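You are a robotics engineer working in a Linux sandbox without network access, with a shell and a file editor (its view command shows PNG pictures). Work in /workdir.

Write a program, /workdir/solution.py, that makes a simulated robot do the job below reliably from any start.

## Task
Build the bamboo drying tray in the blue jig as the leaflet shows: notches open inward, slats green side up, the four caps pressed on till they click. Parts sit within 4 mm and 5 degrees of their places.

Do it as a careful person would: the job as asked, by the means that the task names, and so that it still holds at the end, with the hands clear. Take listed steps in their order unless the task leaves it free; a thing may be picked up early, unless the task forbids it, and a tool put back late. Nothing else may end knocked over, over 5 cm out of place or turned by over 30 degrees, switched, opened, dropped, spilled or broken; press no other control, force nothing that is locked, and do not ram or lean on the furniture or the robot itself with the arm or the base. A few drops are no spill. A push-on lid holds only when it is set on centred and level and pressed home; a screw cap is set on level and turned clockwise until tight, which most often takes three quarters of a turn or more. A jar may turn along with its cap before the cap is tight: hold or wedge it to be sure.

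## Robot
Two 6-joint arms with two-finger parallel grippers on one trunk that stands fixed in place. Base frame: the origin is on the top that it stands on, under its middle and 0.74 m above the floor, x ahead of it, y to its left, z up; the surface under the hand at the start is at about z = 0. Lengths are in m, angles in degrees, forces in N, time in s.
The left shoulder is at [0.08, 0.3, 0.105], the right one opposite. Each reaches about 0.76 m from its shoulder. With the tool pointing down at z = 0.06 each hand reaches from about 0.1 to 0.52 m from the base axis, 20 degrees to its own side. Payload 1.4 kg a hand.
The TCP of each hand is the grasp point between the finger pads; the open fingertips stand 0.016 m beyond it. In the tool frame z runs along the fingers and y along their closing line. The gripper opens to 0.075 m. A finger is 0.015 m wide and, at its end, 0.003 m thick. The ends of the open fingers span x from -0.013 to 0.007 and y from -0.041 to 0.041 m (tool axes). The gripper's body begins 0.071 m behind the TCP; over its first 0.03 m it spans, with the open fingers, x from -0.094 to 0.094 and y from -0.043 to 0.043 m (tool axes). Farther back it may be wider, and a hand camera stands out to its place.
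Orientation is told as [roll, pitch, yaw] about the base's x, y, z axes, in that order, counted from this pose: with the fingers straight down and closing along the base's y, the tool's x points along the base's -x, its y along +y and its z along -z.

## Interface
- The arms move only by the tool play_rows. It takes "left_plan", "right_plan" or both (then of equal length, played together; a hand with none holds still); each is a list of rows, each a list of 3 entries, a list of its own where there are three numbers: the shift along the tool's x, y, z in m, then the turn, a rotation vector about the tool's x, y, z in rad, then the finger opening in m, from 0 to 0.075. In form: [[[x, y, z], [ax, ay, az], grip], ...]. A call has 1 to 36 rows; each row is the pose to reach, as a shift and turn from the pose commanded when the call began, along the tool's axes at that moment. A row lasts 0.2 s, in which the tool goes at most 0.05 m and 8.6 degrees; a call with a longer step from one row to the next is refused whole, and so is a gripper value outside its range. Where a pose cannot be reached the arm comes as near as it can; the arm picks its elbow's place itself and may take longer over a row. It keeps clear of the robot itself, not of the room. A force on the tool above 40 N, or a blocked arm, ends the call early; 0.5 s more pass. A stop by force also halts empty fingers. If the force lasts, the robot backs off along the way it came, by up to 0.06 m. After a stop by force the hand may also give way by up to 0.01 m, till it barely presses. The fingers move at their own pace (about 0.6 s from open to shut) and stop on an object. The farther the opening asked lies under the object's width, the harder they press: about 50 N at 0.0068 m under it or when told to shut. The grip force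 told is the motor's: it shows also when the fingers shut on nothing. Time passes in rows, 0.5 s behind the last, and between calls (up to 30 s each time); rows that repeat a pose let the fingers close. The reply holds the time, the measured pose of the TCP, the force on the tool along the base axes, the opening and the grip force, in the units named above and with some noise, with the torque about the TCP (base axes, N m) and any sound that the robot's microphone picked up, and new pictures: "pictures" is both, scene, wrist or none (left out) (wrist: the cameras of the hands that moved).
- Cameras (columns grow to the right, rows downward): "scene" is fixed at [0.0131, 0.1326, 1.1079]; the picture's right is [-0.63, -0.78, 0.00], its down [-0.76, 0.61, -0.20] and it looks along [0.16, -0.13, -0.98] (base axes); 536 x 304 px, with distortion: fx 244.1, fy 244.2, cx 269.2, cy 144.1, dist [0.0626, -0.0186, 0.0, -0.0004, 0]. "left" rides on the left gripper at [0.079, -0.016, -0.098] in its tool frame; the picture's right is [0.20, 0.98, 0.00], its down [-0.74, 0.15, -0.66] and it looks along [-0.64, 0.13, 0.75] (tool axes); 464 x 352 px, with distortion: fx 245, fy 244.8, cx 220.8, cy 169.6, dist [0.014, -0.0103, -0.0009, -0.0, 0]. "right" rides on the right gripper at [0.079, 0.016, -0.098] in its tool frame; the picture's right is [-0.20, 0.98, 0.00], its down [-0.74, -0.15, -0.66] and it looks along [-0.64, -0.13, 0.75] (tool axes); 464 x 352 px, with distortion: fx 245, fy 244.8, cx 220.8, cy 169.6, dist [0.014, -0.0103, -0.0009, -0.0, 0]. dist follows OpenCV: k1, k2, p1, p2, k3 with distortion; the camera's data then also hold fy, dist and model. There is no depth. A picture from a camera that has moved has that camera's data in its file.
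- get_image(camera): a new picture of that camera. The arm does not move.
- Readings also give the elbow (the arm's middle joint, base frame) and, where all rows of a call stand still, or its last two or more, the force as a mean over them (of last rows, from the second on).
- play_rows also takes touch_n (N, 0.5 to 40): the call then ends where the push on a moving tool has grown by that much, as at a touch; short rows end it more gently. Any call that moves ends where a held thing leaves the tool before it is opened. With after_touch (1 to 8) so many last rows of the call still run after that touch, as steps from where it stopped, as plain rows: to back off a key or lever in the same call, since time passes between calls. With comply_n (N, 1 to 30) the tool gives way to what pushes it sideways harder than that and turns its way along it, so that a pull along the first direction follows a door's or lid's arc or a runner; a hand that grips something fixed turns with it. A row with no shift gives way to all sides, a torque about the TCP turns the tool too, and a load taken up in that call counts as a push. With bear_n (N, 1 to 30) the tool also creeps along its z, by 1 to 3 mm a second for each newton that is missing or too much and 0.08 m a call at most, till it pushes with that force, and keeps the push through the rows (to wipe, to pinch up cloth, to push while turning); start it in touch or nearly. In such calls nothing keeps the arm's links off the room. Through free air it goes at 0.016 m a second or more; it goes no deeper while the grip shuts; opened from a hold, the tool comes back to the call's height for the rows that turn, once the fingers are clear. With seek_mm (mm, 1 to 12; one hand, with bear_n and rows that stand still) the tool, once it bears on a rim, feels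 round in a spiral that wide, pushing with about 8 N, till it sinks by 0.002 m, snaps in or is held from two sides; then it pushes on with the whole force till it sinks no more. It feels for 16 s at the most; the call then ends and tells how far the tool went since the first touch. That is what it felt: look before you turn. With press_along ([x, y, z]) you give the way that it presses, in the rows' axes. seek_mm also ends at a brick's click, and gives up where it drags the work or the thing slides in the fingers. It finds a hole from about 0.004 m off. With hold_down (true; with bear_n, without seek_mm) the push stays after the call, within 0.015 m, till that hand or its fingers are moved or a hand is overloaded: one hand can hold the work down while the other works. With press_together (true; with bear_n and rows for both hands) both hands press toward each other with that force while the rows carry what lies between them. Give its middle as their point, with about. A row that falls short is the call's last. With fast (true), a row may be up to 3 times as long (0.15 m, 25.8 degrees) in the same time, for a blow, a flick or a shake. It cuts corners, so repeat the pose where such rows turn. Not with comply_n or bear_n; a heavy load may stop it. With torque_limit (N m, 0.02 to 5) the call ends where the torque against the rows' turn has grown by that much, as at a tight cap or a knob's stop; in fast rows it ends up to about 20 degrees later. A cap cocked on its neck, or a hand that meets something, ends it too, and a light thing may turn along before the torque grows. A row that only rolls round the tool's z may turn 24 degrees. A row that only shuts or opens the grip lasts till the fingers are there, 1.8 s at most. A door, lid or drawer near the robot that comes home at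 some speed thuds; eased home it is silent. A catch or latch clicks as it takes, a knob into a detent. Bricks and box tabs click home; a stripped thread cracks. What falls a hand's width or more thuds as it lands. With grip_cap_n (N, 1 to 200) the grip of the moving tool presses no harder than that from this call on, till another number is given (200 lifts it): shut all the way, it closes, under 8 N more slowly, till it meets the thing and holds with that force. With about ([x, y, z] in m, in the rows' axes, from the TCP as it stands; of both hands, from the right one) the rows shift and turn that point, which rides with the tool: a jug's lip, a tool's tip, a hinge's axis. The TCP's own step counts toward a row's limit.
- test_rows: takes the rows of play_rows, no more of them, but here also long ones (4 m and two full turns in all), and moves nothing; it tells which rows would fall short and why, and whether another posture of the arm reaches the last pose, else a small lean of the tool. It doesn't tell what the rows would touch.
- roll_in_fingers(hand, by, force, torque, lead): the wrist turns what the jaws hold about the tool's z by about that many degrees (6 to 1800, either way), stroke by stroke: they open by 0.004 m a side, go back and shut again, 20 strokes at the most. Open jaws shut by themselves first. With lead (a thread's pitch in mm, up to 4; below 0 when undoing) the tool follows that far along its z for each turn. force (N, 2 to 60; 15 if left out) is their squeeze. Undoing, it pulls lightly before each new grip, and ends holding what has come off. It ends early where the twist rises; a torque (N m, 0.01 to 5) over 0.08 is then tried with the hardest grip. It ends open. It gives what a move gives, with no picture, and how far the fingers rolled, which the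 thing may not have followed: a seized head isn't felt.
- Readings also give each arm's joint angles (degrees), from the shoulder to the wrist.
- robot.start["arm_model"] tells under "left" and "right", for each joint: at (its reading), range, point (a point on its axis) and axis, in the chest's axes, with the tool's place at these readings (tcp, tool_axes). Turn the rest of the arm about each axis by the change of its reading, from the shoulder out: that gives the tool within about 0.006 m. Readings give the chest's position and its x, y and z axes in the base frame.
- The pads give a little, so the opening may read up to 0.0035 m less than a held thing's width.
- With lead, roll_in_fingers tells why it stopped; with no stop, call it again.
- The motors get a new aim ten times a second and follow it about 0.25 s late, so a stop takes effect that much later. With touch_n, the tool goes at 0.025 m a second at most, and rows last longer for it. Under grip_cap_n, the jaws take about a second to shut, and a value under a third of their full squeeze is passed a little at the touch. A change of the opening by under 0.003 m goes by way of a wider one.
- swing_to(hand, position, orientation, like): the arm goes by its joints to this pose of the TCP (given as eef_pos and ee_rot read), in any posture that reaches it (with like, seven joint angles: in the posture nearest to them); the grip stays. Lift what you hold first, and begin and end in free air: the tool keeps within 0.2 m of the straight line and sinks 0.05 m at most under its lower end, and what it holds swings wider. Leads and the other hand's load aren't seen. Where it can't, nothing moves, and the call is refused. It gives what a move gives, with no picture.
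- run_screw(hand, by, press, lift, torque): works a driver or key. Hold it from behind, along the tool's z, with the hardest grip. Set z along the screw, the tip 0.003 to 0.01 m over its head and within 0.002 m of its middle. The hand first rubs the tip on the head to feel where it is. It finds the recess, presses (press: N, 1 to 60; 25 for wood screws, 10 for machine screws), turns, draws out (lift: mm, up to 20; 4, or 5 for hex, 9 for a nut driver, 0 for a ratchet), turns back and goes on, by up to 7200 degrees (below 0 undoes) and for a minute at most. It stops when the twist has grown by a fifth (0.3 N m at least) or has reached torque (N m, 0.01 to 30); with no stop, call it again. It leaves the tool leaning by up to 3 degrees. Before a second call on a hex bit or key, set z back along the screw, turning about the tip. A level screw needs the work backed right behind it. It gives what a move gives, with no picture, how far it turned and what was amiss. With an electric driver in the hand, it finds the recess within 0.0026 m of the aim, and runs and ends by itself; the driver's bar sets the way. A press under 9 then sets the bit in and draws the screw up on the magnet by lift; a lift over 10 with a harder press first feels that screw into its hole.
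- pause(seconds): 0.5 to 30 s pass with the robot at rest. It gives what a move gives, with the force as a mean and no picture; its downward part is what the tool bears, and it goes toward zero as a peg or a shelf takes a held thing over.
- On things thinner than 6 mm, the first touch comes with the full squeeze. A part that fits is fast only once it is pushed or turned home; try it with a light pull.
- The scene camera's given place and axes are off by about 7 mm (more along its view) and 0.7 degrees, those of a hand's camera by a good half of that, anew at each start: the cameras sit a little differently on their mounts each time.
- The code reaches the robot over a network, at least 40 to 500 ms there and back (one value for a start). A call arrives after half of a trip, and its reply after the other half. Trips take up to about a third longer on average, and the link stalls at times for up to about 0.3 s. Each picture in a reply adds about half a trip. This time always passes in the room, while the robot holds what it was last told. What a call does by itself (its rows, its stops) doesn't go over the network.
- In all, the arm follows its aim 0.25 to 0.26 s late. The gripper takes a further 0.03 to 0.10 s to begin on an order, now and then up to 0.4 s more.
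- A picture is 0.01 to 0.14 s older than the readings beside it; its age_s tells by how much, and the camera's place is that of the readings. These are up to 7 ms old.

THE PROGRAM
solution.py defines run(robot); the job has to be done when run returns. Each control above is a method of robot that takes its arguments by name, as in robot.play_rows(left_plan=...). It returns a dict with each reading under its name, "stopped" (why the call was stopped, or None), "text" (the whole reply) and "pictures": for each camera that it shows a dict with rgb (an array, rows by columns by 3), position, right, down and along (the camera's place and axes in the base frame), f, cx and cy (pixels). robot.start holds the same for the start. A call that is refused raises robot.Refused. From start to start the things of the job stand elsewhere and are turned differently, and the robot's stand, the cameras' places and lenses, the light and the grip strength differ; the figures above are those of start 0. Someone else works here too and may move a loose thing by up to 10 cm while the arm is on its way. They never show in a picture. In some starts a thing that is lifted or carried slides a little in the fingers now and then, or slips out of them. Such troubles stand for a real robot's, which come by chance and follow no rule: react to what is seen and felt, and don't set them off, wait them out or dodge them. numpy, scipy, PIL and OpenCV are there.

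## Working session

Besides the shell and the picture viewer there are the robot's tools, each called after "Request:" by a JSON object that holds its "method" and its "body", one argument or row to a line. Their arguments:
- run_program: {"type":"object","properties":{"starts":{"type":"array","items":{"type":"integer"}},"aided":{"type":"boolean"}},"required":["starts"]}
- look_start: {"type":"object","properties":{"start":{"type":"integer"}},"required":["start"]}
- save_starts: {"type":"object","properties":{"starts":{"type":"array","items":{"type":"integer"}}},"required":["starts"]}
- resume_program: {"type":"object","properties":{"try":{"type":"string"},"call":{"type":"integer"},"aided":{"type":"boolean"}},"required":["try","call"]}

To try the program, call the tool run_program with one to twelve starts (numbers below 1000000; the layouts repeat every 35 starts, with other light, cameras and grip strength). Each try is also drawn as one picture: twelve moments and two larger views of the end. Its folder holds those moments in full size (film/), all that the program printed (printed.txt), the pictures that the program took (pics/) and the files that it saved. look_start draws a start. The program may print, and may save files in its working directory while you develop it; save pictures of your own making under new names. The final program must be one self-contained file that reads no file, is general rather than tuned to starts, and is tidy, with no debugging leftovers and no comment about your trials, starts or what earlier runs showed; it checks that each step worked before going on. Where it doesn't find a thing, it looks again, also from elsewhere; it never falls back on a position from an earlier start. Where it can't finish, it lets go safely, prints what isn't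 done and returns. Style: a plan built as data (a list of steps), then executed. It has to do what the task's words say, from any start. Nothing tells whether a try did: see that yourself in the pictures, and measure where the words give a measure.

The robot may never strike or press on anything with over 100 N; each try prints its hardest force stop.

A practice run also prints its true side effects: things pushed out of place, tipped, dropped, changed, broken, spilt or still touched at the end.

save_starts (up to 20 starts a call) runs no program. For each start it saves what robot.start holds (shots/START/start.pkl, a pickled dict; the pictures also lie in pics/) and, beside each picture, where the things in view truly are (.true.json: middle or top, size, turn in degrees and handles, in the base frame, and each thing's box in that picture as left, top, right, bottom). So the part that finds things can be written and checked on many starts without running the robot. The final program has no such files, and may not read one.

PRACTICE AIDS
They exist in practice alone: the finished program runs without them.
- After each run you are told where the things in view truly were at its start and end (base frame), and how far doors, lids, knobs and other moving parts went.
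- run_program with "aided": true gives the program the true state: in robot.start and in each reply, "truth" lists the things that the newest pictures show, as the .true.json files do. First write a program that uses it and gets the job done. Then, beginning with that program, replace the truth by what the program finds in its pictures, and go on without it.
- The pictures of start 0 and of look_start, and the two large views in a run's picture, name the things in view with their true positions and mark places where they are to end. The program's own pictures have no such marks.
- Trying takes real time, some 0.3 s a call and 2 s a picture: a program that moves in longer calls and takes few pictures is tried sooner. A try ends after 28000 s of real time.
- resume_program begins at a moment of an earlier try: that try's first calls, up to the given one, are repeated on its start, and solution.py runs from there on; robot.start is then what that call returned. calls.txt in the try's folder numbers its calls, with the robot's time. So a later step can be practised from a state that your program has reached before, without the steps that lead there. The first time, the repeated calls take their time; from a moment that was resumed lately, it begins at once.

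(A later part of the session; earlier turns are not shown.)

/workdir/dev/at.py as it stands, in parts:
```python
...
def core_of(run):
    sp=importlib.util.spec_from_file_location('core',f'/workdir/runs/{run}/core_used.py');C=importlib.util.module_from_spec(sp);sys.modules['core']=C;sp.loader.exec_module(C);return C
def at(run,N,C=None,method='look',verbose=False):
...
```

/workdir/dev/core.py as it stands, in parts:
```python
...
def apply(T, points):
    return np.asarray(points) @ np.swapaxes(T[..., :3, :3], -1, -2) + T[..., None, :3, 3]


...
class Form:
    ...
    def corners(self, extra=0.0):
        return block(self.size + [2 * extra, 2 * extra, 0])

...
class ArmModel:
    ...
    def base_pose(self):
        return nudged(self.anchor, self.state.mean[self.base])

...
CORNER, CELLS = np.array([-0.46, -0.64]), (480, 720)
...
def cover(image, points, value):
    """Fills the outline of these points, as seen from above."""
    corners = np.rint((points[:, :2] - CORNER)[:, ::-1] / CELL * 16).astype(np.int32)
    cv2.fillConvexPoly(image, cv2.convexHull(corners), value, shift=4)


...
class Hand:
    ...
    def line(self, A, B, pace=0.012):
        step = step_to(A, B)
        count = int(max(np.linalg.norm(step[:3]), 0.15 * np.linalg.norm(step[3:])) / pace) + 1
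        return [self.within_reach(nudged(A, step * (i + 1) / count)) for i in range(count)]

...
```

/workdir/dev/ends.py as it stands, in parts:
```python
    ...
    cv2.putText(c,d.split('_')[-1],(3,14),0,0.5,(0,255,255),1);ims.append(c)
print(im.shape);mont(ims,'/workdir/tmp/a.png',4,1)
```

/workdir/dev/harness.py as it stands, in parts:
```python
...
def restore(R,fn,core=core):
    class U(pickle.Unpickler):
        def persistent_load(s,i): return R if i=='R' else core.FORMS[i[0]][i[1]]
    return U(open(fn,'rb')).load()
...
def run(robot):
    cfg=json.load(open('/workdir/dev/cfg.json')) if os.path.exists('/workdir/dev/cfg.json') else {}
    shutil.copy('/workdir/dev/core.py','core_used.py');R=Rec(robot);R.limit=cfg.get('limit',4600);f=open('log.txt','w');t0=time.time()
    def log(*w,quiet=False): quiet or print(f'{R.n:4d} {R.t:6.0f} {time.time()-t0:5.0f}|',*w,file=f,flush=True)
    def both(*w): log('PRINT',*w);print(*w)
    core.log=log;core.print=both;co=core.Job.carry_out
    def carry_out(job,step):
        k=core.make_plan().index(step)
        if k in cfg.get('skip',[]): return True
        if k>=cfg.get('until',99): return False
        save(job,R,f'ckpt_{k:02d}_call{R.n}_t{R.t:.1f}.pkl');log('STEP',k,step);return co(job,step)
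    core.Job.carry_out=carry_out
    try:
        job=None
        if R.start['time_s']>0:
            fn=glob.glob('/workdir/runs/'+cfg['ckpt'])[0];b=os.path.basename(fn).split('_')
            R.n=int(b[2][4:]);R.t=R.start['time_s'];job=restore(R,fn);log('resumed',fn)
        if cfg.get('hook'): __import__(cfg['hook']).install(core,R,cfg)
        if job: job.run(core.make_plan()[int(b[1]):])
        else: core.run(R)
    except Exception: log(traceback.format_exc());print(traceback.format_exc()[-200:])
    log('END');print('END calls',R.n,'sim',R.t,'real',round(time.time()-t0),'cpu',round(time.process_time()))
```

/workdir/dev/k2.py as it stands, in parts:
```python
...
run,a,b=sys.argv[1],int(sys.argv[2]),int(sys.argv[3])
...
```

```bash
cd /workdir; cut -c1-200 runs/021_start111/log.txt | sed -n '/STEP 2/,/Traceback/p'; cat src/h_eyes.py; cat src/g_hand.py
```

```text
  47    256   347| STEP 2 fit the batten at x = +0.000, y = -0.132 of the jig
  47    256   347| fit the batten at x = +0.000, y = -0.132 of the jig: fit right cost 1.1 form 0 tilt 28 at -0.021 opening 0.037 from [ 0.212  0.022 -0.   ]
  50    276   376|    STOP stopped in row 19 (right hand): the force on the tool passed its limit at 40 N (the readings are from after the stop); the commanded pose is now the measured one  : [[1.0, 0
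stops so far: 1, the hardest at 40 N
stopped in row 19 (right hand): the force on the tool passed its limit at 40 N (the readings are from after the stop); the commanded pose is now the measured one
  51    277   377| PRINT While trying to fit the batten at x = +0.000, y = -0.132 of the jig: the right arm was stopped: stopped in row 19 (right hand): the force on the tool passed its limit at 40 N 
  51    277   377| fit the batten at x = +0.000, y = -0.132 of the jig: fit left cost 3.8 form 0 tilt 36 at 0.022 opening 0.037 from [ 0.212  0.022 -0.   ]
  55    301   410|     try 0.4 offset -3 shows 0.90
  55    301   410|     try 0.71 offset 3 shows 0.99
  55    301   411|     try 0.75 offset 4 shows 0.99
  55    301   411|     try 0.72 offset 3 shows 0.99
  55    301   411|    look 0.71 [0.4, 0.71, 0.75, 0.72] took 1 263
  56    306   418|    settle [ 0.13  0.67  1.08 -0.67  0.16 -0.07] [ 3.   0.2 -8.3]
  56    306   419|     try 0.69 offset 13 shows 0.90
  56    306   419|     try 0.53 offset 3 shows 0.88
  56    306   419|    look 0.76 [0.69, 0.53] took 0 245
  57    310   425|    settle [ 0.1  -0.01  0.2  -0.32 -0.11  0.01] [ 1.9 -0.1 -0.2]
  57    310   425|   at grasp [ 1.9 -0.1 -0.2 -0.3 -0.3  0.1]
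  57    310   425| Traceback (most recent call last):
# ---------------------------------------------------------------- looking

SEEN = 0.42
# Where the robot is taken to stand till the jig is found.
STAND = flat(-0.3, 0.1, 0)
VIEWS = np.array([flat(0, 0, swing * DEG) @ flat(radius, 0, roll * DEG, z) @ tilted(tilt * DEG)
                  for swing, radius, roll, (tilt, z) in
                  product(range(-96, 97, 8), np.arange(0.18, 0.55, 0.06), range(-105, 106, 35),
                          ((0, 0.11), (15, 0.17), (20, 0.11), (28, 0.22)))])


@dataclass
class Shot:
    hand: Hand
    reply: dict
    picture: Picture
    clear: np.ndarray

    def sharpness(self, points):
        return sharpness(self.picture, self.clear, self.picture.pose, points)[0]


class Eyes:
    """Finds the jig and the parts, and keeps their poses up to date."""

    def __init__(self, robot):
        self.robot, self.belief = robot, Belief(robot.start, STAND)
        self.foreign, self.bare = np.zeros(CELLS, np.float32), np.zeros(CELLS, np.uint8)
        self.hands = {side: Hand(robot, self.belief, side, self.foreign) for side in SHOULDER}
        self.lenses, self.clear, self.chance = {}, {}, np.random.default_rng(0)
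        # Where lost parts may lie, and where parts were looked for in vain: forms with poses.
        self.hints, self.ghosts = [], []
        self.first_sight = past_robot(self.scene(robot.start), self.belief.arms.values())

    def use(self, side):
        for other in self.hands.values():
            if other.side != side:
                other.park()
        return self.hands[side]

    def picture(self, hand):
        pictures = hand.reply.get("pictures") or {}
        if hand.side not in pictures:
            pictures = self.robot.get_image(camera=hand.side)["pictures"]
        return Picture(pictures[hand.side])

    def look(self, hand, part, guesses, enough=SEEN):
        """Corrects the state from the hand's picture if it shows the part near one of these poses.

        Each guess is a pose, its doubt, and by how much better it must fit than the first.
        """
        picture, number, fits = self.picture(hand), self.belief.parts.index(part), []

        def attempt(T, doubt, handicap):
            with self.belief.supposing():
                part.anchor = T
                part.loosen(doubt)
                self.belief.state.loosen(hand.arm.play, spread([0.3 * DEG * (handicap > 0)] * 6))
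                fit = self.belief.fit(hand.arm, picture)
                offset = picture.offset(number, part.form) if part.kind != "cap" else 0
                along, there = np.r_[T[:3, 0], 0, 0, 0] * MM, part.own_pose(fit.mean) @ pose((offset, 0, 0))
                shifted = there, doubt + np.outer(along, along), handicap + 0.02
            fits.append((fit.score(part) - handicap, fit, T, abs(offset) > 2.5 * MM and shifted))
            log("    try", round(fit.score(part), 2), "offset", round(offset / MM), "shows %.2f" % picture.shows(number))
            return fit.score(part)

        for guess in guesses:
            if attempt(*guess) > 0.65 + 2 * guess[2]:
                break
        shifted = max(fits, key=lambda row: row[0])[3]
        if shifted:
            attempt(*shifted)
        _, fit, T, _ = max(fits, key=lambda row: row[0])
        log("   look %.2f" % fit.overall, [round(float(row[1].score(part)), 2) for row in fits], "took", [row[1] for row in fits].index(fit), fit.scores.get(part, (0, 0))[1])
        if max(fit.overall, fit.score(part) - 0.12) < SEEN or fit.score(part) < enough:
            return False
        part.anchor = T
        self.belief.accept(fit)
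        return True

    def spot(self, hand, part, size):
        """Whether the picture shows a part that lies free about where it is thought to."""
        return self.look(hand, part, [(part.pose, part.form.doubt_at(part.pose, each), handicap)
                                      for each, handicap in ((size, 0), (size, 0.04), (9 * MM, 0.1))])

    def has_shifted(self, hand, part):
        """Whether a small part looks otherwise in the fingers than it did when it was taken."""
        picture = self.picture(hand)
        picture.pose = hand.arm.camera(self.belief.state.mean)[0]
        middle = picture.pixels(picture.local(apply(part.pose, [0.65 * part.form.height * UP])))[0]
        return picture.moved_since(part.as_taken, middle)

    def tell_ends(self, hand, part):
        """Turns a part round in the belief, if its two ends differ and the picture fits that better."""
        if len(part.form.likes) == 1:
            picture, scores = self.picture(hand), []
            for T in (part.pose, part.pose @ HALF_TURN):
                with self.belief.supposing():
                    part.put(T, part.form.doubt_at(T, 2 * MM))
                    scores.append(self.belief.fit(hand.arm, picture).score(part))
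            log("   ends", np.round(scores, 2))
            if scores[1] > scores[0] + 0.04:
                part.put(T, part.form.doubt_at(T, 2 * MM))

    def calibrate(self):
        """Learns from the fingers how each camera sits, and draws the arms back."""
        for side, hand in self.hands.items():
            if side not in self.clear:
                self.belief.accept(self.belief.fit(hand.arm, self.picture(hand), fingers=True))
                hand.grip = 0.0
                inward = hand.aim + [-np.sign(SHOULDER[side][1]) * 8 * DEG, -4 * DEG, 0, 0, 0, 0]
                hand.go([inward, PARKED, PARKED, PARKED], picture=True)
                hand.parked = True
                picture = self.lenses[side] = self.picture(hand)
                picture.pose = hand.arm.camera(self.belief.state.mean)[0]
                self.clear[side] = past_fingers(picture, hand.arm.bodies(hand.tool))

    def scene(self, reply):
        picture = Picture(reply["pictures"]["scene"])
        picture.pose = self.belief.arms["right"].base_pose() @ picture.pose
        return picture

    def scene_chart(self):
        """The table as the scene camera shows it; what the parked arms hide is filled in from its first picture."""
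        for hand in self.hands.values():
            hand.park()
        picture, chart = self.scene(self.robot.get_image(camera="scene")), Chart()
        chart.add(picture, past_robot(picture, self.belief.arms.values()))
        chart.add(self.scene(self.robot.start), self.first_sight)
        return chart

    def hand_chart(self):
        self.foreign[:] = self.scene_chart().foreign()
        return self.chart(self.tour(self.table_points((0, 0), 0.4), 8, 0.2))

    def chart(self, shots, level=0.0):
        chart = Chart(level)
        for shot in shots:
            with self.belief.recalling(shot.hand.arm, shot.reply):
                shot.picture.pose = shot.hand.arm.camera(self.belief.state.mean)[0]
            chart.add(shot.picture, shot.clear)
        return chart

    def viewpoints(self, points, sides=SHOULDER):
        """All safe poses to look from, with their cameras' places and how sharply each shows these points."""
        room, views, cameras, sharp = Room(self.belief), [], [], []
        for side in sides:
            hand = self.hands[side]
            tools = hand.arm.base_pose() @ pose(SHOULDER[side] * [1, 1, 0]) @ VIEWS
            tools = tools[(hand.arm.joints(tools)[1] > 2 * DEG) & (room.gap(tools, BODY_POINTS) > 0.03)
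                          & (risk(self.foreign, tools) == 0)]
            camera = tools @ inverse(hand.tool) @ hand.arm.camera(self.belief.state.mean)[0]
            views += [(side, T) for T in tools]
            cameras.append(camera[:, :3, 3])
            sharp += [sharpness(self.lenses[side], self.clear[side], some, points)[0].astype(np.float32)
                      for some in np.array_split(camera, 30)]
        return views, np.vstack(cameras), np.vstack(sharp)

    def best_views(self, views, worth, count):
        """The worthiest views, unlike each other."""
        tools = np.array([T for _, T in views])
        for _ in range(count):
            side, T = views[worth.argmax()]
            worth = worth * (1 - 0.8 * np.exp(-(((tools - T)[:, :3] * [1, 1, 1, 10]) ** 2).sum((1, 2))))
            yield side, T

    def shoot(self, side, T):
        hand = self.use(side)
        here = hand.arm.tool_at(hand.aim)
        if hand.grip > 0 and hand.aloft(here)[2, 3] > here[2, 3] + 5 * MM:
            hand.glide(hand.aloft(here))
        hand.grip = 0.0
        hand.travel(T, picture=True)
        picture = self.picture(hand)
        picture.pose = hand.arm.camera(self.belief.state.mean)[0]
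        clear = self.clear[side] & past_robot(picture, self.belief.arms.values(), hand.arm)
        return Shot(hand, hand.reply, picture, clear)

    def learn(self, shot, part=None, enough=0.55):
        """Corrects the state from a shot, if that fits well enough."""
        with self.belief.recalling(shot.hand.arm, shot.reply):
            fit = self.belief.fit(shot.hand.arm, shot.picture)
            if fit.score(part) > enough:
                self.belief.accept(fit)
        return fit

    def find_jig(self, charting):
        """Sets the frame on the jig, roughly from a chart that is made thus, and then exactly from each hand."""
        for arm in self.belief.arms.values():
            arm.anchor = STAND
        places, feet = charting().find(UPRIGHT["jig"]), [hand.foot for hand in self.hands.values()]
        found = [T for T in places
                 if all(np.linalg.norm(T[:3, 3] - foot) < 0.76 and T[0, 3] > foot[0] for foot in feet)]
        if not found:
            raise Trouble("the jig is not to be seen")
        # The jig looks the same both ways round; take the way that faces ahead.
        frame = found[0] if found[0][0, 0] > 0 else found[0] @ HALF_TURN
        for arm in self.belief.arms.values():
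            arm.anchor = inverse(frame) @ arm.anchor
        self.foreign[:] = self.scene_chart().foreign()
        shots = []
        for side in self.hands:
            views, _, sharp = self.viewpoints(UPRIGHT["jig"].shape.samples[::40, :3], [side])
            tries = (self.shoot(*view) for view in self.best_views(views, np.minimum(sharp, 0.5).sum(1), 7))
            good = list(islice((shot for shot in tries if self.learn(shot).overall > 0.55), 3))
            if len(good) < 2:
                raise Trouble(f"the {side} camera does not find the jig")
            shots += good
        return shots

    def in_play(self, points):
        """Whether a part could lie at these points."""
        reach = np.min([np.linalg.norm(points - hand.foot, axis=-1) for hand in self.hands.values()], 0)
        ahead = points[..., 0] > self.hands["left"].foot[0] - 0.1
        return (reach < 0.76) & ahead & (np.abs(points[..., 1]) < 0.47) & (self.foreign[cells_of(points)] == 0)

    def table_points(self, centre, radius):
        points = GRID[::12, ::12].reshape(-1, 3)
        return points[self.in_play(points) & (np.linalg.norm(points[:, :2] - centre, axis=1) < radius)]

    def tour(self, points, count, enough, shots=()):
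        """Takes so many more shots, chosen to show all these points sharply, and each from several sides."""
        views, _, sharp = self.viewpoints(points)
        sharp = np.clip(sharp - 0.2, 0, enough) * self.chance.uniform(0.85, 1, (len(views), 1)).astype(np.float32)
        seen, tools, chosen = np.zeros(len(points), np.float32), np.array([T for _, T in views]), []
        for shot in shots:
            seen = np.maximum(seen, np.clip(shot.sharpness(points) - 0.2, 0, enough))
        fresh = np.ones(len(views))
        for _ in range(count):
            best = ((np.maximum(sharp - seen, 0) + 0.03 * sharp).sum(1) * fresh).argmax()
            chosen.append(views[best])
            seen = np.maximum(seen, sharp[best])
            fresh *= 1 - 0.8 * np.exp(-(((tools - tools[best])[:, :3] * [1, 1, 1, 8]) ** 2).sum((1, 2)))

        def order(view):
            hand = self.hands[view[0]]
            return hand.parked, hand.side, hand.arm.joints(view[1])[0][0]

        shots = list(shots)
        for view in sorted(chosen, key=order):
            shots.append(self.shoot(*view))
            self.learn(shots[-1])
        return shots

    def survey(self, centre=(0, 0), radius=1.0, shots=(), untouched=False):
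        """Looks over the table round a point and finds the parts that are missing; untouched ones lie upright on it."""
        count, enough = round(4 + 12 * radius), 0.3 if radius > 0.3 else 0.6
        shots = self.tour(self.table_points(centre, radius), count, enough, shots)
        charts = [self.chart(shots, level) for level in ([0] if untouched else [0, 0.022, 0.044])]
        for kinds in (("slat", "rail", "batten", "strip"), ("cap",)):
            forms = [form for kind in kinds if self.belief.missing(kind) for form in FORMS[kind]
                     if not (untouched and form.tipped)]
            guesses = [guess for form, chart in product(forms, charts)
                       for guess in self.guesses(form, chart, centre, radius)]
            self.identify(guesses + [hint for hint in self.hints if hint[0] in forms], shots)
        for shot in shots:
            self.learn(shot, enough=0.5)
        self.bare[:] = np.where(charts[0].sharp > 0.2, charts[0].bare(), self.bare)
        return charts[0]

    def guesses(self, form, chart, centre, radius):
        """The poses, on the table or on what stands there, in which a chart may show a part of this form."""
        room = Room(self.belief)
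        places = [T for T in chart.find(form, self.belief.parts, centre, radius) if self.in_play(T[:3, 3])]
        places = places[:len(self.belief.missing(form.kind)) + 4]
        places += [T for T in (room.resting(form, T) for T in places) if T[2, 3] > MM]
        return [(form, T @ way) for T in places if abs(T[2, 3] + form.height - CHART_HEIGHT - chart.level) < 0.014
                for way in ([np.eye(4), HALF_TURN] if len(form.likes) == 1 else [np.eye(4)])]

    def identify(self, guesses, shots):
        """Tries these forms and poses against the pictures, and keeps what fits best."""
        trials = []
        for form, T in guesses:
            rating, T = self.trial(self.belief.missing(form.kind)[0], form, T, shots)
            in_vain = sum(0.08 * (ghost.kind == form.kind) + 0.04 * (ghost is form)
                          for ghost, there in self.ghosts if np.linalg.norm((T - there)[:3, 3]) < 0.01)
            trials.append((rating - in_vain - 0.03 * form.tipped - 0.03 * (T[2, 3] > MM), form, T))
        for rating, form, T in sorted(trials, key=lambda trial: -trial[0]):
            core = form.underside(-4 * MM, -4 * MM) * [0.8, 1, 1] + (min(form.height, 0.016) - 3 * MM) * UP
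            log("  trial", form.kind, FORMS[form.kind].index(form), round(rating, 2), T[:3, 3].round(3), round(yaw_of(T) / DEG), len(self.belief.missing(form.kind)))
            missing = self.belief.missing(form.kind)
            if rating > SEEN and missing and Room(self.belief, feet=()).clearance(T[None], core)[0] > 0:
                missing[0].put(T, form.doubt_at(T, 3 * MM), form=form)
                log("  FOUND")

    def trial(self, part, form, T, shots):
        """How well the part, put about here, fits the pictures that show the place best; and where it then lies."""
        points, ratings = apply(T, form.underside()), [(0, 4)]
        with self.belief.supposing():
            part.put(T, form.doubt_at(T, 6 * MM), form=form)
            for shot in sorted(shots, key=lambda shot: -np.sqrt(shot.sharpness(points)).sum())[:3]:
                score, count = self.learn(shot, part, SEEN).scores.get(part, (0, 0))
                if count:
                    share = shot.picture.shows(self.belief.parts.index(part))
                    ratings.append((score * min(share / 0.7, 1) + 0.2 * (share - 1), count))
                if count > 40 and max(ratings)[0] < 0.1:
                    break
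                part.loosen(form.lying(1.5 * MM))
            T = part.pose
        rating, count = np.array(ratings).T
        return np.average(rating, weights=count), T

    def search(self):
        """Looks for the parts that were lost from sight, in ever wider circles round where they may be."""
        while self.hints:
            form, T = self.hints[0]
            sought = self.belief.missing(form.kind)
            for radius in (0.17, 0.3, 1.0):
                if self.belief.missing(form.kind) and len(self.table_points(T[:2, 3], radius)):
                    self.survey(T[:2, 3], radius)
            self.hints = [hint for hint in self.hints if hint[0].kind != form.kind]
            for part in sought:
                if part.kind == "cap" and part in self.belief.parts:
                    self.scrutinise(part)

    def scrutinise(self, part):
        """Looks at a small part from close by and from several sides, to tell on which face it lies."""
        T = part.pose
        shots = self.tour(apply(T, part.form.corners()), 4, 1.5)
        guesses = [(form, T @ flat(0, 0, yaw * DEG)) for form in FORMS[part.kind]
                   for yaw in range(0, 360, 360 if form.round else 45)]
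        part.forget()
        self.identify(guesses, shots)

    def side_views(self, hand, part):
        """Poses from which this hand's camera sees the part from its side, where a raised end shows."""
        points = apply(part.pose, part.form.ends + part.form.height * UP)
        views, cameras, sharp = self.viewpoints(np.vstack([points, points.mean(0) + 0.02 * UP]), [hand.side])
        rays = points[None] - cameras[:, None]
        oblique = np.abs(rays @ part.pose[:3, 1]) / np.linalg.norm(rays, axis=2)
        way = np.linalg.norm((np.array([T for _, T in views]) - hand.tool)[:, :3] * [1, 1, 1, 4], axis=(1, 2))
        worth = (sharp.min(1) + 0.05 * sharp.mean(1)) * (0.1 + np.minimum(oblique, 0.55).min(1)) / (4 + way)
        return self.best_views(views, worth, 2)


# ---------------------------------------------------------------- moving an arm

TRAVEL_HEIGHT = 0.098
# The most that each joint turns in a row: the hand dips below its path when shoulder and elbow go fast.
STRIDE = np.array([7, 3, 3, 7, 7, 7]) * DEG
PARKED = np.array([0, -25, 105, 75, 0, 0]) * DEG
# Shaking the joints by about their friction's dead band lets them come to rest on their aim.
SHAKE = np.array([0.5, 0.8, -0.5, 0.8, 0.8, 0.8]) * DEG


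class Trouble(Exception):
    """A step went wrong in a way that another attempt may mend."""


class Hand:
    def __init__(self, robot, belief, side, foreign):
        self.robot, self.belief, self.side, self.arm, self.foreign = robot, belief, side, belief.arms[side], foreign
        self.aim = self.sent = self.arm.q
        self.bias, self.grip, self.reply, self.parked, self.clicked = np.zeros(6), OPEN, robot.start, False, False

    @property
    def tool(self):
        return self.arm.tool()[0]

    @property
    def load(self):
        return next((part for part in self.belief.parts if part.holder is self.arm), None)

    @property
    def foot(self):
        return apply(self.arm.base_pose(), [SHOULDER[self.side]])[0] * [1, 1, 0]

    def play(self, path, picture=False, **options):
        """Sends joint aims, one a row, with rows put in between where a step is long.  Tells what cut it short."""
        aims = [self.sent]
        for q in np.array(path) + self.bias:
            step = step_to(forward(self.side, aims[-1])[0], forward(self.side, q)[0]).reshape(2, 3)
            count = max(*np.linalg.norm(step, axis=1) / [0.035, 7 * DEG], *np.abs(q - aims[-1]) / STRIDE)
            aims += list(np.linspace(aims[-1], q, int(count) + 2)[1:])
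        self.parked, self.aim = False, path[-1]
        for first in range(1, len(aims), 36):
            origin, chunk = inverse(forward(self.side, self.sent)[0]), aims[first:first + 36]
            steps = [step_to(np.eye(4), origin @ forward(self.side, q)[0]) for q in chunk]
            rows = [[step[:3].tolist(), step[3:].tolist(), float(self.grip)] for step in steps]
            extra = {"pictures": "wrist"} if picture and first + 36 >= len(aims) else {}
            self.hear(self.robot.play_rows(**{self.side + "_plan": rows}, **extra, **options))
            self.sent, stop = chunk[-1], self.reply["stopped"]
            if not stop and "out of reach" in self.reply["text"]:
                stop = "out of reach"
            if not stop and not options and np.abs(self.arm.q - self.sent).max() > 6 * DEG:
                stop = "held back by something"
            if stop or options:
                log("   STOP", stop, self.reply["text"].split("time_s")[0], self.reply["text"].split("chest axes")[-1])
                self.stay()
            if stop:
                return stop
        return None

    def hear(self, reply):
        self.reply = reply
        self.clicked |= any(sound in str(reply.get("heard")) for sound in ("snap", "click"))
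        for arm in self.belief.arms.values():
            arm.read(reply)

    def stay(self):
        """Makes the pose where the arm stands the commanded one, as after a stop that is not known."""
        self.aim = self.sent = self.arm.q
        reading = [self.reply[f"{self.side}_{name}"] for name in ("eef_pos", "ee_rot", "joint angles")]
        with suppress(self.robot.Refused):
            self.hear(self.robot.swing_to(hand=self.side, position=reading[0], orientation=reading[1], like=reading[2]))

    def go(self, path, picture=False):
        stop = self.play(path, picture)
        if stop:
            raise Trouble(f"the {self.side} arm was stopped: {stop}")

    def set_grip(self, opening, picture=False):
        self.grip = float(np.clip(opening, 0, OPEN))
        self.go([self.aim] * 4, picture)

    def outline(self):
        """Points on the fingers, the hand and its load."""
        points = [jaw_points(self.grip)[::5], BODY_CORNERS]
        if self.load:
            points.append(apply(self.load.own_pose(), self.load.form.underside()))
        return np.vstack(points)

    def scrape(self, poses):
        """How far the load, with the tool in these poses, reaches into the room round the trunk and the shoulders."""
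        if not self.load:
            return np.zeros(len(poses))
        points = apply(inverse(self.arm.base_pose()) @ poses @ self.load.own_pose(), self.load.form.underside())
        gaps = np.linalg.norm(points[..., None, :2] - [foot[:2] for _, foot in FEET], axis=-1)
        return np.maximum(0.1 - gaps.min((1, 2)), 0)

    def within_reach(self, T, wary=False):
        """Joint angles for this pose, shifted to or from the shoulder as far as the arm or the things about ask."""
        inward, shifts = (self.foot - T[:3, 3]) * [1, 1, 0], np.r_[0:30, -1:-31:-1] * 0.005
        tries = np.tile(T, (len(shifts), 1, 1))
        tries[:, :3, 3] += shifts[:, None] * inward / np.linalg.norm(inward)
        room = np.minimum(self.arm.joints(tries)[1], DEG)
        if wary:
            scrape = self.scrape(tries)
            room -= risk(self.foreign, tries, self.outline()) + np.maximum(scrape, scrape[0] * (shifts > 0))
        q = self.arm.joints(tries[np.argmax(room >= room.max() - 0.1 * DEG)])[0]
        return np.clip(q, LIMITS[:, 0] + DEG / 2, LIMITS[:, 1] - DEG / 2)

    def line(self, A, B, pace=0.012):
        step = step_to(A, B)
        count = int(max(np.linalg.norm(step[:3]), 0.15 * np.linalg.norm(step[3:])) / pace) + 1
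        return [self.within_reach(nudged(A, step * (i + 1) / count)) for i in range(count)]

    def aloft(self, T):
        """The pose raised till the fingers and their load pass over all parts."""
        return raised(T, max(0, TRAVEL_HEIGHT - apply(T, self.outline())[:, 2].min()))

    def arc(self, A, B):
        """A path round the arm's foot along which a level load stays level."""
        foot = self.foot

        def polar(T):
            x, y, z = T[:3, 3] - foot
            ahead = -T[:3, 0] @ [1, 1j, 0]
            heading = np.arctan2(y, x) + np.angle(ahead / (x + 1j * y))
            return np.array([np.arctan2(y, x), np.hypot(x, y), z, heading]), turn(-heading * UP) @ T[:3, :3]

        (a, axes_a), (b, axes_b) = polar(A), polar(B)
        tilt = step_to(pose(axes=axes_a), pose(axes=axes_b))[3:]
        count = int(np.abs(np.r_[(b - a) * [12, 35, 35, 9], tilt * 9]).max()) + 1
        path = []
        for share in np.arange(1, count + 1) / count:
            swing, radius, z, heading = a + share * (b - a)
            position = foot + [radius * np.cos(swing), radius * np.sin(swing), z]
            T = pose(position, turn(heading * UP) @ turn(share * tilt) @ axes_a)
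            path.append(self.within_reach(self.aloft(T), wary=True))
        return path

    def travel(self, T, picture=False):
        """Up, across and down to this pose; it ends at rest."""
        here = self.arm.tool_at(self.aim)
        up = self.line(here, self.aloft(here))
        across = self.arc(self.arm.tool_at(up[-1]), self.arm.tool_at(self.within_reach(self.aloft(T))))
        over = self.line(self.arm.tool_at(across[-1]), self.aloft(T))
        down = self.line(self.arm.tool_at(over[-1]), T)
        self.go(up + up[-1:] + across + over + down + down[-1:] * 2, picture)

    def glide(self, T, picture=False, pace=0.008):
        path = self.line(self.arm.tool_at(self.aim), T, pace)
        self.go(path + path[-1:] * 2, picture)

    def settle(self, *poses, picture=False, pace=0.006, shake=1.0):
        """Goes through poses nearby with shaking joints, so that it keeps to the line and comes to rest on the last."""
        path = []
        for A, B in zip([self.arm.tool_at(self.aim), *poses], poses):
            path += path[-1:] * 3 + self.line(A, B, pace)
        widths = np.r_[np.full(len(path), 0.55), np.linspace(shake, 0, int(14 * shake) + 1)]
        path += path[-1:] * (len(widths) - len(path))
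        self.go(np.array(path) + np.outer(widths * (-1) ** np.arange(len(path), 0, -1), SHAKE), picture)
        log("   settle", np.round((self.arm.q - self.aim) / DEG, 2), np.round(step_to(poses[-1], self.tool)[:3] / MM, 1))
        if shake == 1:
            self.bias = np.clip(self.bias + 0.5 * np.clip(self.aim - self.arm.q, -DEG, DEG), -DEG, DEG)

    def withdraw(self):
        """Opens the jaws and draws them straight back."""
        self.set_grip(max(self.grip, self.arm.opening + 0.02))
        self.glide(self.tool @ pose((0, 0, -0.07)))

    def park(self):
        if not self.parked:
            self.travel(self.arm.tool_at(PARKED))
            self.parked = True
```

```bash
cd /workdir; cat dev/k2.py; cat dev/kin.py | head -60; cat dev/m7.py; ls dev
```

```text
import sys
from at import calls
import numpy as np
run,a,b=sys.argv[1],int(sys.argv[2]),int(sys.argv[3])
for n,name,k,r in calls(run):
    if n>b: break
    if n<a or name=='get_image': continue
    s='left' if 'left_plan' in k or k.get('hand')=='left' else 'right'
    print(n,name[:5],s[0],len(k.get(s+'_plan',[])),r[s+'_eef_pos'],r[s+'_ee_rot'],r[s+'_joint angles'],'F',r[s+'_wrist_force'],r[s+'_gripper_width'],r.get('heard') or '',r['text'].split('time_s')[0][:230].strip())
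import numpy as np, pickle, os
from scipy.spatial.transform import Rotation as Ro
R0=np.diag([-1.,1,-1])
def rot(rpy): return Ro.from_euler('xyz',rpy,degrees=True).as_matrix()@R0
def rpy_of(R): return Ro.from_matrix(R@R0).as_euler('xyz',degrees=True)
def T_(R,p):
    T=np.eye(4);T[:3,:3]=R;T[:3,3]=p;return T
def inv(T): return T_(T[:3,:3].T,-T[:3,:3].T@T[:3,3])
def expm(v):
    a=np.linalg.norm(v)
    if a<1e-12: return np.eye(3)
    x,y,z=v/a;K=np.array([[0,-z,y],[z,0,-x],[-y,x,0]])
    return np.eye(3)+np.sin(a)*K+(1-np.cos(a))*K@K
def logm(R): return Ro.from_matrix(R).as_rotvec()
J=[0,1,3,4,5,6]
class Kin:
    def __init__(s,start,h):
        m=start['arm_model'][h];c=np.array(start['chest position'])
        s.q0=np.radians(np.array(m['at'])[J]);s.lim=np.radians(np.array(m['range'])[J])
        s.pt=np.array(m['point'])[J]+c;a=np.array(m['axis'])[J];s.ax=a/np.linalg.norm(a,axis=1)[:,None]
        s.T0=T_(Ro.from_matrix(np.array(m['tool_axes']).T).as_matrix(),np.array(m['tcp'])+c)
    def fk(s,q,jac=False):
        R=np.eye(3);t=np.zeros(3);P=[];A=[]
        for i in range(6):
            P.append(R@s.pt[i]+t);A.append(R@s.ax[i])
            Ri=expm(s.ax[i]*(q[i]-s.q0[i]));t=t+R@(s.pt[i]-Ri@s.pt[i]);R=R@Ri
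        T=T_(R,t)@s.T0
        if not jac: return T
        P=np.array(P);A=np.array(A)
        return T,np.vstack([np.cross(A,T[:3,3]-P).T,A.T]),P,A
    def ik(s,T,q=None,n=60):
        if q is None:
            b=s.pt[0];az=np.arctan2(T[1,3]-b[1],T[0,3]-b[0])
            q=np.radians([0,25,80,70,90,0.]);q[0]=az*s.ax[0][2]
            F=s.fk(q);d=logm(F[:3,:3].T@T[:3,:3]);_,Jm,_,A=s.fk(q,True)
            q[5]=np.clip((F[:3,:3]@d)@A[5],*s.lim[5])
        q=q.copy()
        for _ in range(n):
            F,Jm,_,_=s.fk(q,True)
            e=np.r_[T[:3,3]-F[:3,3],0.2*logm(T[:3,:3]@F[:3,:3].T)];Jm[3:]*=0.2
            if np.linalg.norm(e)<1e-5:break
            d=np.linalg.solve(Jm.T@Jm+1e-4*np.eye(6),Jm.T@e);d*=min(1,0.3/np.abs(d).max())
            q=np.clip(q+d,s.lim[:,0],s.lim[:,1])
        return q,np.linalg.norm(e)
class Rec:
    """records every call for offline study"""
    def __init__(s,robot,fn='log.pkl'):
        s.r=robot;s.start=robot.start;s.Refused=robot.Refused;s.f=open(fn,'wb');s.n=0
        pickle.dump(('start',{},dict(robot.start)),s.f)
    def note(s,name,**k):
        pickle.dump((name,k,None),s.f);s.f.flush()
    def __getattr__(s,name):
        f=getattr(s.r,name)
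        def g(**k):
            r=f(**k);s.n+=1
            pickle.dump((name,k,dict(r)),s.f);s.f.flush()
            return r
        return g
def load(fn):
    out=[]
"""least start cost per part on the true layouts, for a given core file"""
import sys,pickle,importlib.util,os
os.environ['OPENBLAS_NUM_THREADS']='1'
sp=importlib.util.spec_from_file_location('core',sys.argv[1]);C=importlib.util.module_from_spec(sp);sys.modules['core']=C;sp.loader.exec_module(C)
import numpy as np
res={}
for i in range(35):
    W,tb,bare,fo=pickle.load(open(f'/workdir/tmp/lay{i}.pkl','rb'));st=pickle.load(open(f'../shots/{i}/start.pkl','rb'));B=C.Belief(st,W)
    for k,T in tb:
        if B.missing(k): B.missing(k)[0].put(T,C.UPRIGHT[k].lying(0))
    for n,p in enumerate(B.parts[1:]):
        b=(C.inverse(W)@p.pose)[:2,3]
        if np.hypot(b[0]-.06,abs(b[1])-.3)<0.33: res[i,n,p.kind,tuple(b.round(2).tolist())]=C.Planner(B,fo,bare.astype(np.uint8),p).starts[0].min()
pickle.dump(res,open(sys.argv[2],'wb'))
__pycache__
aik.py
at.py
c1.py
c2.py
cal1.py
cal2.py
cal3.py
cal4.py
cal5.py
cal6.py
cal7.py
cfg.json
core.py
ends.py
exp1.py
fake.py
finger.pkl
fr.py
fr2.py
h1.py
h2.py
h3.py
h4.py
harness.py
j1.py
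j2.py
k1.py
k2.py
k3.py
k4.py
k5.py
kin.py
m1.py
m2.py
m3.py
m4.py
m5.py
m6.py
m7.py
make.py
mont.py
ov0.py
p1.py
p2.py
p3.py
pics.py
plot.py
q1.py
q10.py
q2.py
q3.py
q4.py
q5.py
q6.py
q7.py
q8.py
q9.py
raw.py
rect.py
rect2.py
replay.py
rm.py
s1.py
s2.py
s3.py
s4.py
shapes.py
show.py
t1.py
t2.py
t3.py
t4.py
t5.py
v1.py
v2.py
v3.py
v4.py
vis.py
wrap.py
xcap.py
xcap_body.py
```

```bash
cd /workdir/dev; python3 k2.py 021_start111 48 57 | cut -c1-330; cat > /workdir/dev/fm.py <<'E'
"""fm.py RUN ckpt-index : draws the foreign map of a checkpoint"""
import sys,glob,cv2,numpy as np,importlib.util
d='/workdir/runs/'+sys.argv[1]
sp=importlib.util.spec_from_file_location('core',d+'/core_used.py');C=importlib.util.module_from_spec(sp);sys.modules['core']=C;sp.loader.exec_module(C)
import harness
job=harness.restore(None,glob.glob(f'{d}/ckpt_{int(sys.argv[2]):02d}*')[0],C)
f=job.eyes.foreign
im=np.dstack([job.eyes.bare*60,np.clip(f/0.3*255,0,255),(f>0)*100]).astype(np.uint8)
for p in job.belief.parts: C.cover(im,C.apply(p.pose,p.form.corners()),(200,200,200))
im=np.ascontiguousarray(im[::-1,::-1])
for x in (0.1,0.2,0.3,0.4):
    r=C.CELLS[0]-int((x-C.CORNER[0])/C.CELL);cv2.line(im,(0,r),(720,r),(255,255,0),1);cv2.putText(im,str(x),(2,r),0,.4,(255,255,255))
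cv2.imwrite('/workdir/tmp/a.png',cv2.resize(im,None,fx=1.5,fy=1.5))
print(job.belief.arms['right'].base_pose().round(3))
E
python3 fm.py 021_start111 2
```

```text
48 play_ l 30 [0.2613, 0.3007, 0.208] [0.3, -24.9, 0.2] [0.0, -25.0, 0.0, 105.4, 74.7, 90.3, 0.2] F [0.4, -0.6, -1.9] 0.0  
49 play_ r 36 [0.5025, -0.0324, 0.1303] [-3.5, -31.8, 83.5] [27.2, 46.5, 0.0, 39.6, 71.9, 66.2, -50.6] F [-10.5, -5.7, -4.2] 0.0507  
50 play_ r 19 [0.5252, -0.0053, 0.0461] [-1.0, -30.2, 85.3] [28.6, 61.3, 0.0, 31.0, 69.2, 65.7, -52.4] F [12.7, 5.8, 1.4] 0.0507  
51 swing r 0 [0.5252, -0.005, 0.0437] [-0.9, -30.1, 85.2] [28.6, 61.3, 0.0, 31.6, 68.7, 65.8, -52.4] F [10.4, 4.6, 3.9] 0.0507  
52 play_ r 36 [0.3694, -0.2381, 0.1782] [-0.4, -27.1, 30.8] [9.0, -4.2, 0.0, 97.7, 60.9, 80.6, -19.6] F [3.0, 0.7, 2.0] 0.0507  
53 play_ r 14 [0.2643, -0.2987, 0.2115] [0.4, -25.3, 0.4] [-0.1, -24.5, 0.0, 104.4, 74.8, 89.4, -0.5] F [2.1, -0.4, 1.7] 0.0507  
54 play_ l 36 [0.5158, 0.0694, 0.1246] [5.6, -35.7, -90.9] [21.1, 43.4, 0.0, 47.2, 69.6, 59.2, -62.6] F [-7.2, 2.7, -3.4] 0.0503  
55 play_ l 16 [0.549, 0.0366, 0.065] [5.6, -36.5, -95.9] [22.5, 61.4, 0.0, 28.0, 72.5, 57.3, -66.2] F [-7.7, 2.9, -1.0] 0.0503  
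56 play_ l 19 [0.5509, 0.0311, 0.0322] [4.6, -37.0, -95.8] [22.8, 61.8, 0.0, 34.7, 66.0, 56.6, -66.2] F [7.7, -3.1, 1.4] 0.0377  
57 play_ l 17 [0.5505, 0.0303, 0.0255] [5.3, -37.3, -96.1] [22.9, 59.8, 0.0, 40.2, 61.6, 56.6, -65.9] F [7.6, -1.9, 1.7] 0.0377  
[[ 1.    -0.    -0.022 -0.307]
 [ 0.     1.     0.007  0.007]
 [ 0.022 -0.007  1.    -0.011]
 [ 0.     0.     0.     1.   ]]
```

View /workdir/tmp/a.png

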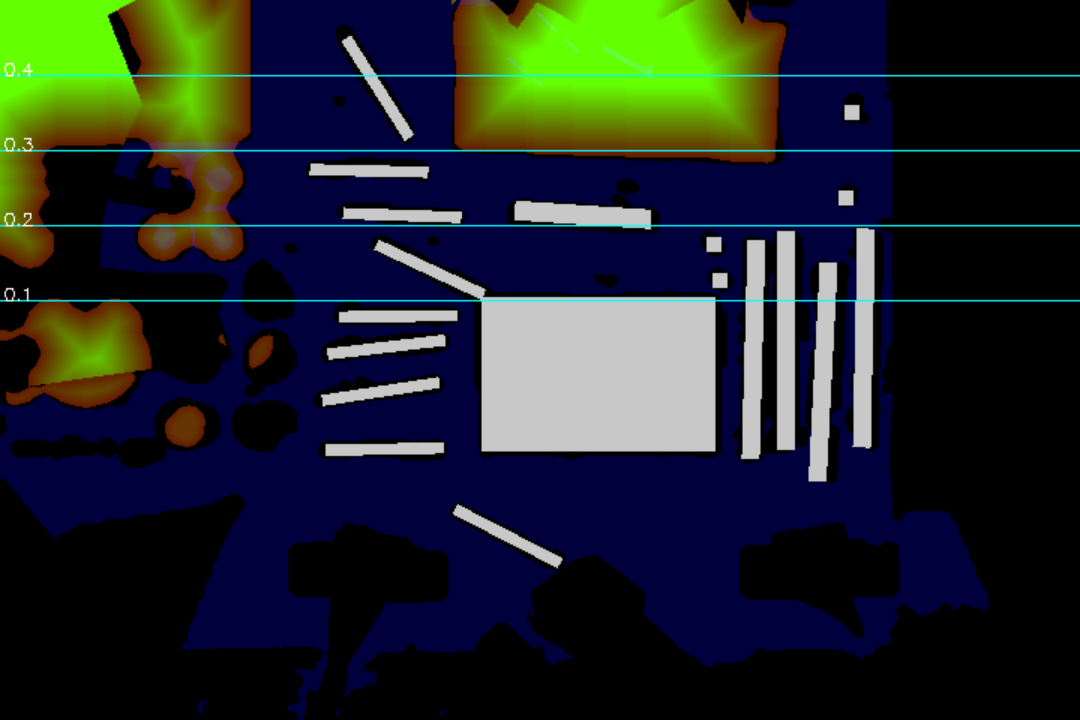

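```bash
cd /workdir/dev; cat k1.py; python3 k1.py 021_start111 50 | cut -c1-200 | tail -24; sed -n '/^def forward/,/^class Arm/p' ../src/a_geometry.py | head -130
```

```text
import sys
from at import *
run,N=sys.argv[1],int(sys.argv[2])
C=core_of(run)
orig=C.Hand.play
def play(self,path,*a,**k):
    n=self.robot.n
    if n==N-1:
        print('bias',np.degrees(self.bias).round(2),'q',np.degrees(self.arm.q).round(1))
        for q in path:
            T=self.arm.tool_at(q);o=C.apply(T,self.outline());j=C.apply(T,C.jaw_points(0.012))
            print(np.degrees(q).round(1),(T[:3,3]*1000).round(0),'low %.0f'%(o[:,2].min()*1000),'tips %.0f'%(j[:,2].min()*1000))
    return orig(self,path,*a,**k)
C.Hand.play=play
at(run,N,C)
def forward(side, q):
    """The tool's pose at these joint angles, with a point on and the direction of each joint's axis."""
    out, across = np.array([np.cos(q[0]), np.sin(q[0]), 0]), np.array([-np.sin(q[0]), np.cos(q[0]), 0])
    upper, fore, link, x0 = (out * np.sin(a) + UP * np.cos(a) for a in
                             (q[1], q[1] + q[2] - BEND, q[1:4].sum(), q[1:4].sum() + np.pi / 2))
    points = np.cumsum([SHOULDER[side], OFFSET * out, UPPER_ARM * upper, FOREARM * fore, WRIST * link, 0 * UP], 0)
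    z = link * np.cos(q[4]) + across * np.sin(q[4])
    y0 = across * np.cos(q[4]) - link * np.sin(q[4])
    axes = np.array([x0 * np.cos(q[5]) + y0 * np.sin(q[5]), y0 * np.cos(q[5]) - x0 * np.sin(q[5]), z]).T
    return pose(points[5] + axes @ TCP_FROM_WRIST, axes), points, np.array([UP, across, across, across, -x0, z])


def joints_for(side, T):
    """Joint angles for tool poses, and how far the elbow stays bent (below zero: out of reach)."""
    x, z = T[..., :3, 0], T[..., :3, 2]
    wrist = T[..., :3, 3] - T[..., :3, :3] @ TCP_FROM_WRIST - SHOULDER[side]
    swing = np.arctan2(wrist[..., 1], wrist[..., 0])
    c, s = np.cos(swing), np.sin(swing)
    pitch = np.arctan2(c * z[..., 0] + s * z[..., 1], z[..., 2]) % (2 * np.pi)
    r = np.hypot(wrist[..., 0], wrist[..., 1]) - OFFSET - WRIST * np.sin(pitch)
    h = wrist[..., 2] - WRIST * np.cos(pitch)
    k = (r * r + h * h - UPPER_ARM ** 2 - FOREARM ** 2) / (2 * UPPER_ARM * FOREARM)
    elbow = np.arccos(np.clip(k, -1, 1))
    lift = np.arctan2(r, h) - np.arctan2(FOREARM * np.sin(elbow), UPPER_ARM + FOREARM * np.cos(elbow))
    x0 = np.stack([c * np.cos(pitch), s * np.cos(pitch), -np.sin(pitch)], -1)
    lean = np.arcsin(np.clip(c * z[..., 1] - s * z[..., 0], -1, 1))
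    roll = np.arctan2((np.cross(x0, x) * z).sum(-1), (x0 * x).sum(-1))
    q = np.stack([swing, lift, elbow + BEND, pitch - lift - elbow - BEND, lean, roll], -1)
    return q, np.where(k < 1, elbow, 1 - k)


def body_gap(side, q, T):
    """The room to spare between arm and trunk, and from the hand to the upper arm, the parked arm and the plinths."""
    foot, out = SHOULDER[side], np.stack([np.cos(q[..., 0]), np.sin(q[..., 0]), 0 * q[..., 0]], -1)
    reach = OFFSET + UPPER_ARM * np.sin(q[..., 1]) + FOREARM * np.sin(q[..., 1] + q[..., 2] - BEND)
    reach = reach + WRIST * np.maximum(np.sin(q[..., 1:4].sum(-1)), 0)
    nearest = foot + np.minimum(np.maximum(-out @ foot, 0), reach)[..., None] * out
    gaps = [np.linalg.norm(nearest[..., :2], axis=-1) - 0.11]
    upper = out * np.sin(q[..., 1:2]) + UP * np.cos(q[..., 1:2])
    camera, palm = np.moveaxis(apply(T, [[0.079, 0, -0.098], [-0.02, 0, -0.09]]), -2, 0)
    for point, least, berth in ((camera, 0.082, 0.095), (palm, 0.105, 0.145)):
        gaps.append(np.hypot(np.maximum(point[..., 0] - 0.27, 0), point[..., 1] + foot[1]) - berth)
        point = np.maximum(point - foot - OFFSET * out, [-9, -9, 0])
        along = np.maximum((point * upper).sum(-1, keepdims=True), 0)
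        gaps.append(np.linalg.norm(point - along * upper, axis=-1) - least)
    points = apply(T, [[0, 0, 0], [0.079, 0, -0.098], [-0.06, 0, -0.07]])
    points[..., 1] = np.abs(points[..., 1])
    beyond = np.maximum(np.abs(points - SHOULDER["left"] * [1, 1, 0]) - PLINTH, 0)
    gaps.append((np.linalg.norm(beyond, axis=-1) - [0.045, 0.02, 0.045]).min(-1))
    return np.minimum.reduce(gaps)
```

```bash
cd /workdir; cat src/a_geometry.py | sed -n 1,200p | sed -n '/SHOULDER *=/,$p' | head -150
```

```text
SHOULDER = {"left": np.array([0.06, 0.3, 0.105]), "right": np.array([0.06, -0.3, 0.105])}
OFFSET, UPPER_ARM, FOREARM, WRIST, BEND = 0.02, 0.2641, 0.2522, 0.0739, 13.75 * DEG
TCP_FROM_WRIST = np.array([0.0439, 0.0, 0.1663])
TRUNK = np.array([[0, 0, 0], [0, 0, 0.08], [-0.15, 0, 0.7]])
# The block that each arm stands on: half its length, half its width, and its height.
PLINTH = np.array([0.036, 0.1, 0.06])
LIMITS = np.array([[-148, 148], [-88, 118], [2, 175], [-88, 88], [-88, 88], [-118, 118]]) * DEG


def forward(side, q):
    """The tool's pose at these joint angles, with a point on and the direction of each joint's axis."""
    out, across = np.array([np.cos(q[0]), np.sin(q[0]), 0]), np.array([-np.sin(q[0]), np.cos(q[0]), 0])
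    upper, fore, link, x0 = (out * np.sin(a) + UP * np.cos(a) for a in
                             (q[1], q[1] + q[2] - BEND, q[1:4].sum(), q[1:4].sum() + np.pi / 2))
    points = np.cumsum([SHOULDER[side], OFFSET * out, UPPER_ARM * upper, FOREARM * fore, WRIST * link, 0 * UP], 0)
    z = link * np.cos(q[4]) + across * np.sin(q[4])
    y0 = across * np.cos(q[4]) - link * np.sin(q[4])
    axes = np.array([x0 * np.cos(q[5]) + y0 * np.sin(q[5]), y0 * np.cos(q[5]) - x0 * np.sin(q[5]), z]).T
    return pose(points[5] + axes @ TCP_FROM_WRIST, axes), points, np.array([UP, across, across, across, -x0, z])


def joints_for(side, T):
    """Joint angles for tool poses, and how far the elbow stays bent (below zero: out of reach)."""
    x, z = T[..., :3, 0], T[..., :3, 2]
    wrist = T[..., :3, 3] - T[..., :3, :3] @ TCP_FROM_WRIST - SHOULDER[side]
    swing = np.arctan2(wrist[..., 1], wrist[..., 0])
    c, s = np.cos(swing), np.sin(swing)
    pitch = np.arctan2(c * z[..., 0] + s * z[..., 1], z[..., 2]) % (2 * np.pi)
    r = np.hypot(wrist[..., 0], wrist[..., 1]) - OFFSET - WRIST * np.sin(pitch)
    h = wrist[..., 2] - WRIST * np.cos(pitch)
    k = (r * r + h * h - UPPER_ARM ** 2 - FOREARM ** 2) / (2 * UPPER_ARM * FOREARM)
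    elbow = np.arccos(np.clip(k, -1, 1))
    lift = np.arctan2(r, h) - np.arctan2(FOREARM * np.sin(elbow), UPPER_ARM + FOREARM * np.cos(elbow))
    x0 = np.stack([c * np.cos(pitch), s * np.cos(pitch), -np.sin(pitch)], -1)
    lean = np.arcsin(np.clip(c * z[..., 1] - s * z[..., 0], -1, 1))
    roll = np.arctan2((np.cross(x0, x) * z).sum(-1), (x0 * x).sum(-1))
    q = np.stack([swing, lift, elbow + BEND, pitch - lift - elbow - BEND, lean, roll], -1)
    return q, np.where(k < 1, elbow, 1 - k)


def body_gap(side, q, T):
    """The room to spare between arm and trunk, and from the hand to the upper arm, the parked arm and the plinths."""
    foot, out = SHOULDER[side], np.stack([np.cos(q[..., 0]), np.sin(q[..., 0]), 0 * q[..., 0]], -1)
    reach = OFFSET + UPPER_ARM * np.sin(q[..., 1]) + FOREARM * np.sin(q[..., 1] + q[..., 2] - BEND)
    reach = reach + WRIST * np.maximum(np.sin(q[..., 1:4].sum(-1)), 0)
    nearest = foot + np.minimum(np.maximum(-out @ foot, 0), reach)[..., None] * out
    gaps = [np.linalg.norm(nearest[..., :2], axis=-1) - 0.11]
    upper = out * np.sin(q[..., 1:2]) + UP * np.cos(q[..., 1:2])
    camera, palm = np.moveaxis(apply(T, [[0.079, 0, -0.098], [-0.02, 0, -0.09]]), -2, 0)
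    for point, least, berth in ((camera, 0.082, 0.095), (palm, 0.105, 0.145)):
        gaps.append(np.hypot(np.maximum(point[..., 0] - 0.27, 0), point[..., 1] + foot[1]) - berth)
        point = np.maximum(point - foot - OFFSET * out, [-9, -9, 0])
        along = np.maximum((point * upper).sum(-1, keepdims=True), 0)
        gaps.append(np.linalg.norm(point - along * upper, axis=-1) - least)
    points = apply(T, [[0, 0, 0], [0.079, 0, -0.098], [-0.06, 0, -0.07]])
    points[..., 1] = np.abs(points[..., 1])
    beyond = np.maximum(np.abs(points - SHOULDER["left"] * [1, 1, 0]) - PLINTH, 0)
    gaps.append((np.linalg.norm(beyond, axis=-1) - [0.045, 0.02, 0.045]).min(-1))
    return np.minimum.reduce(gaps)
```

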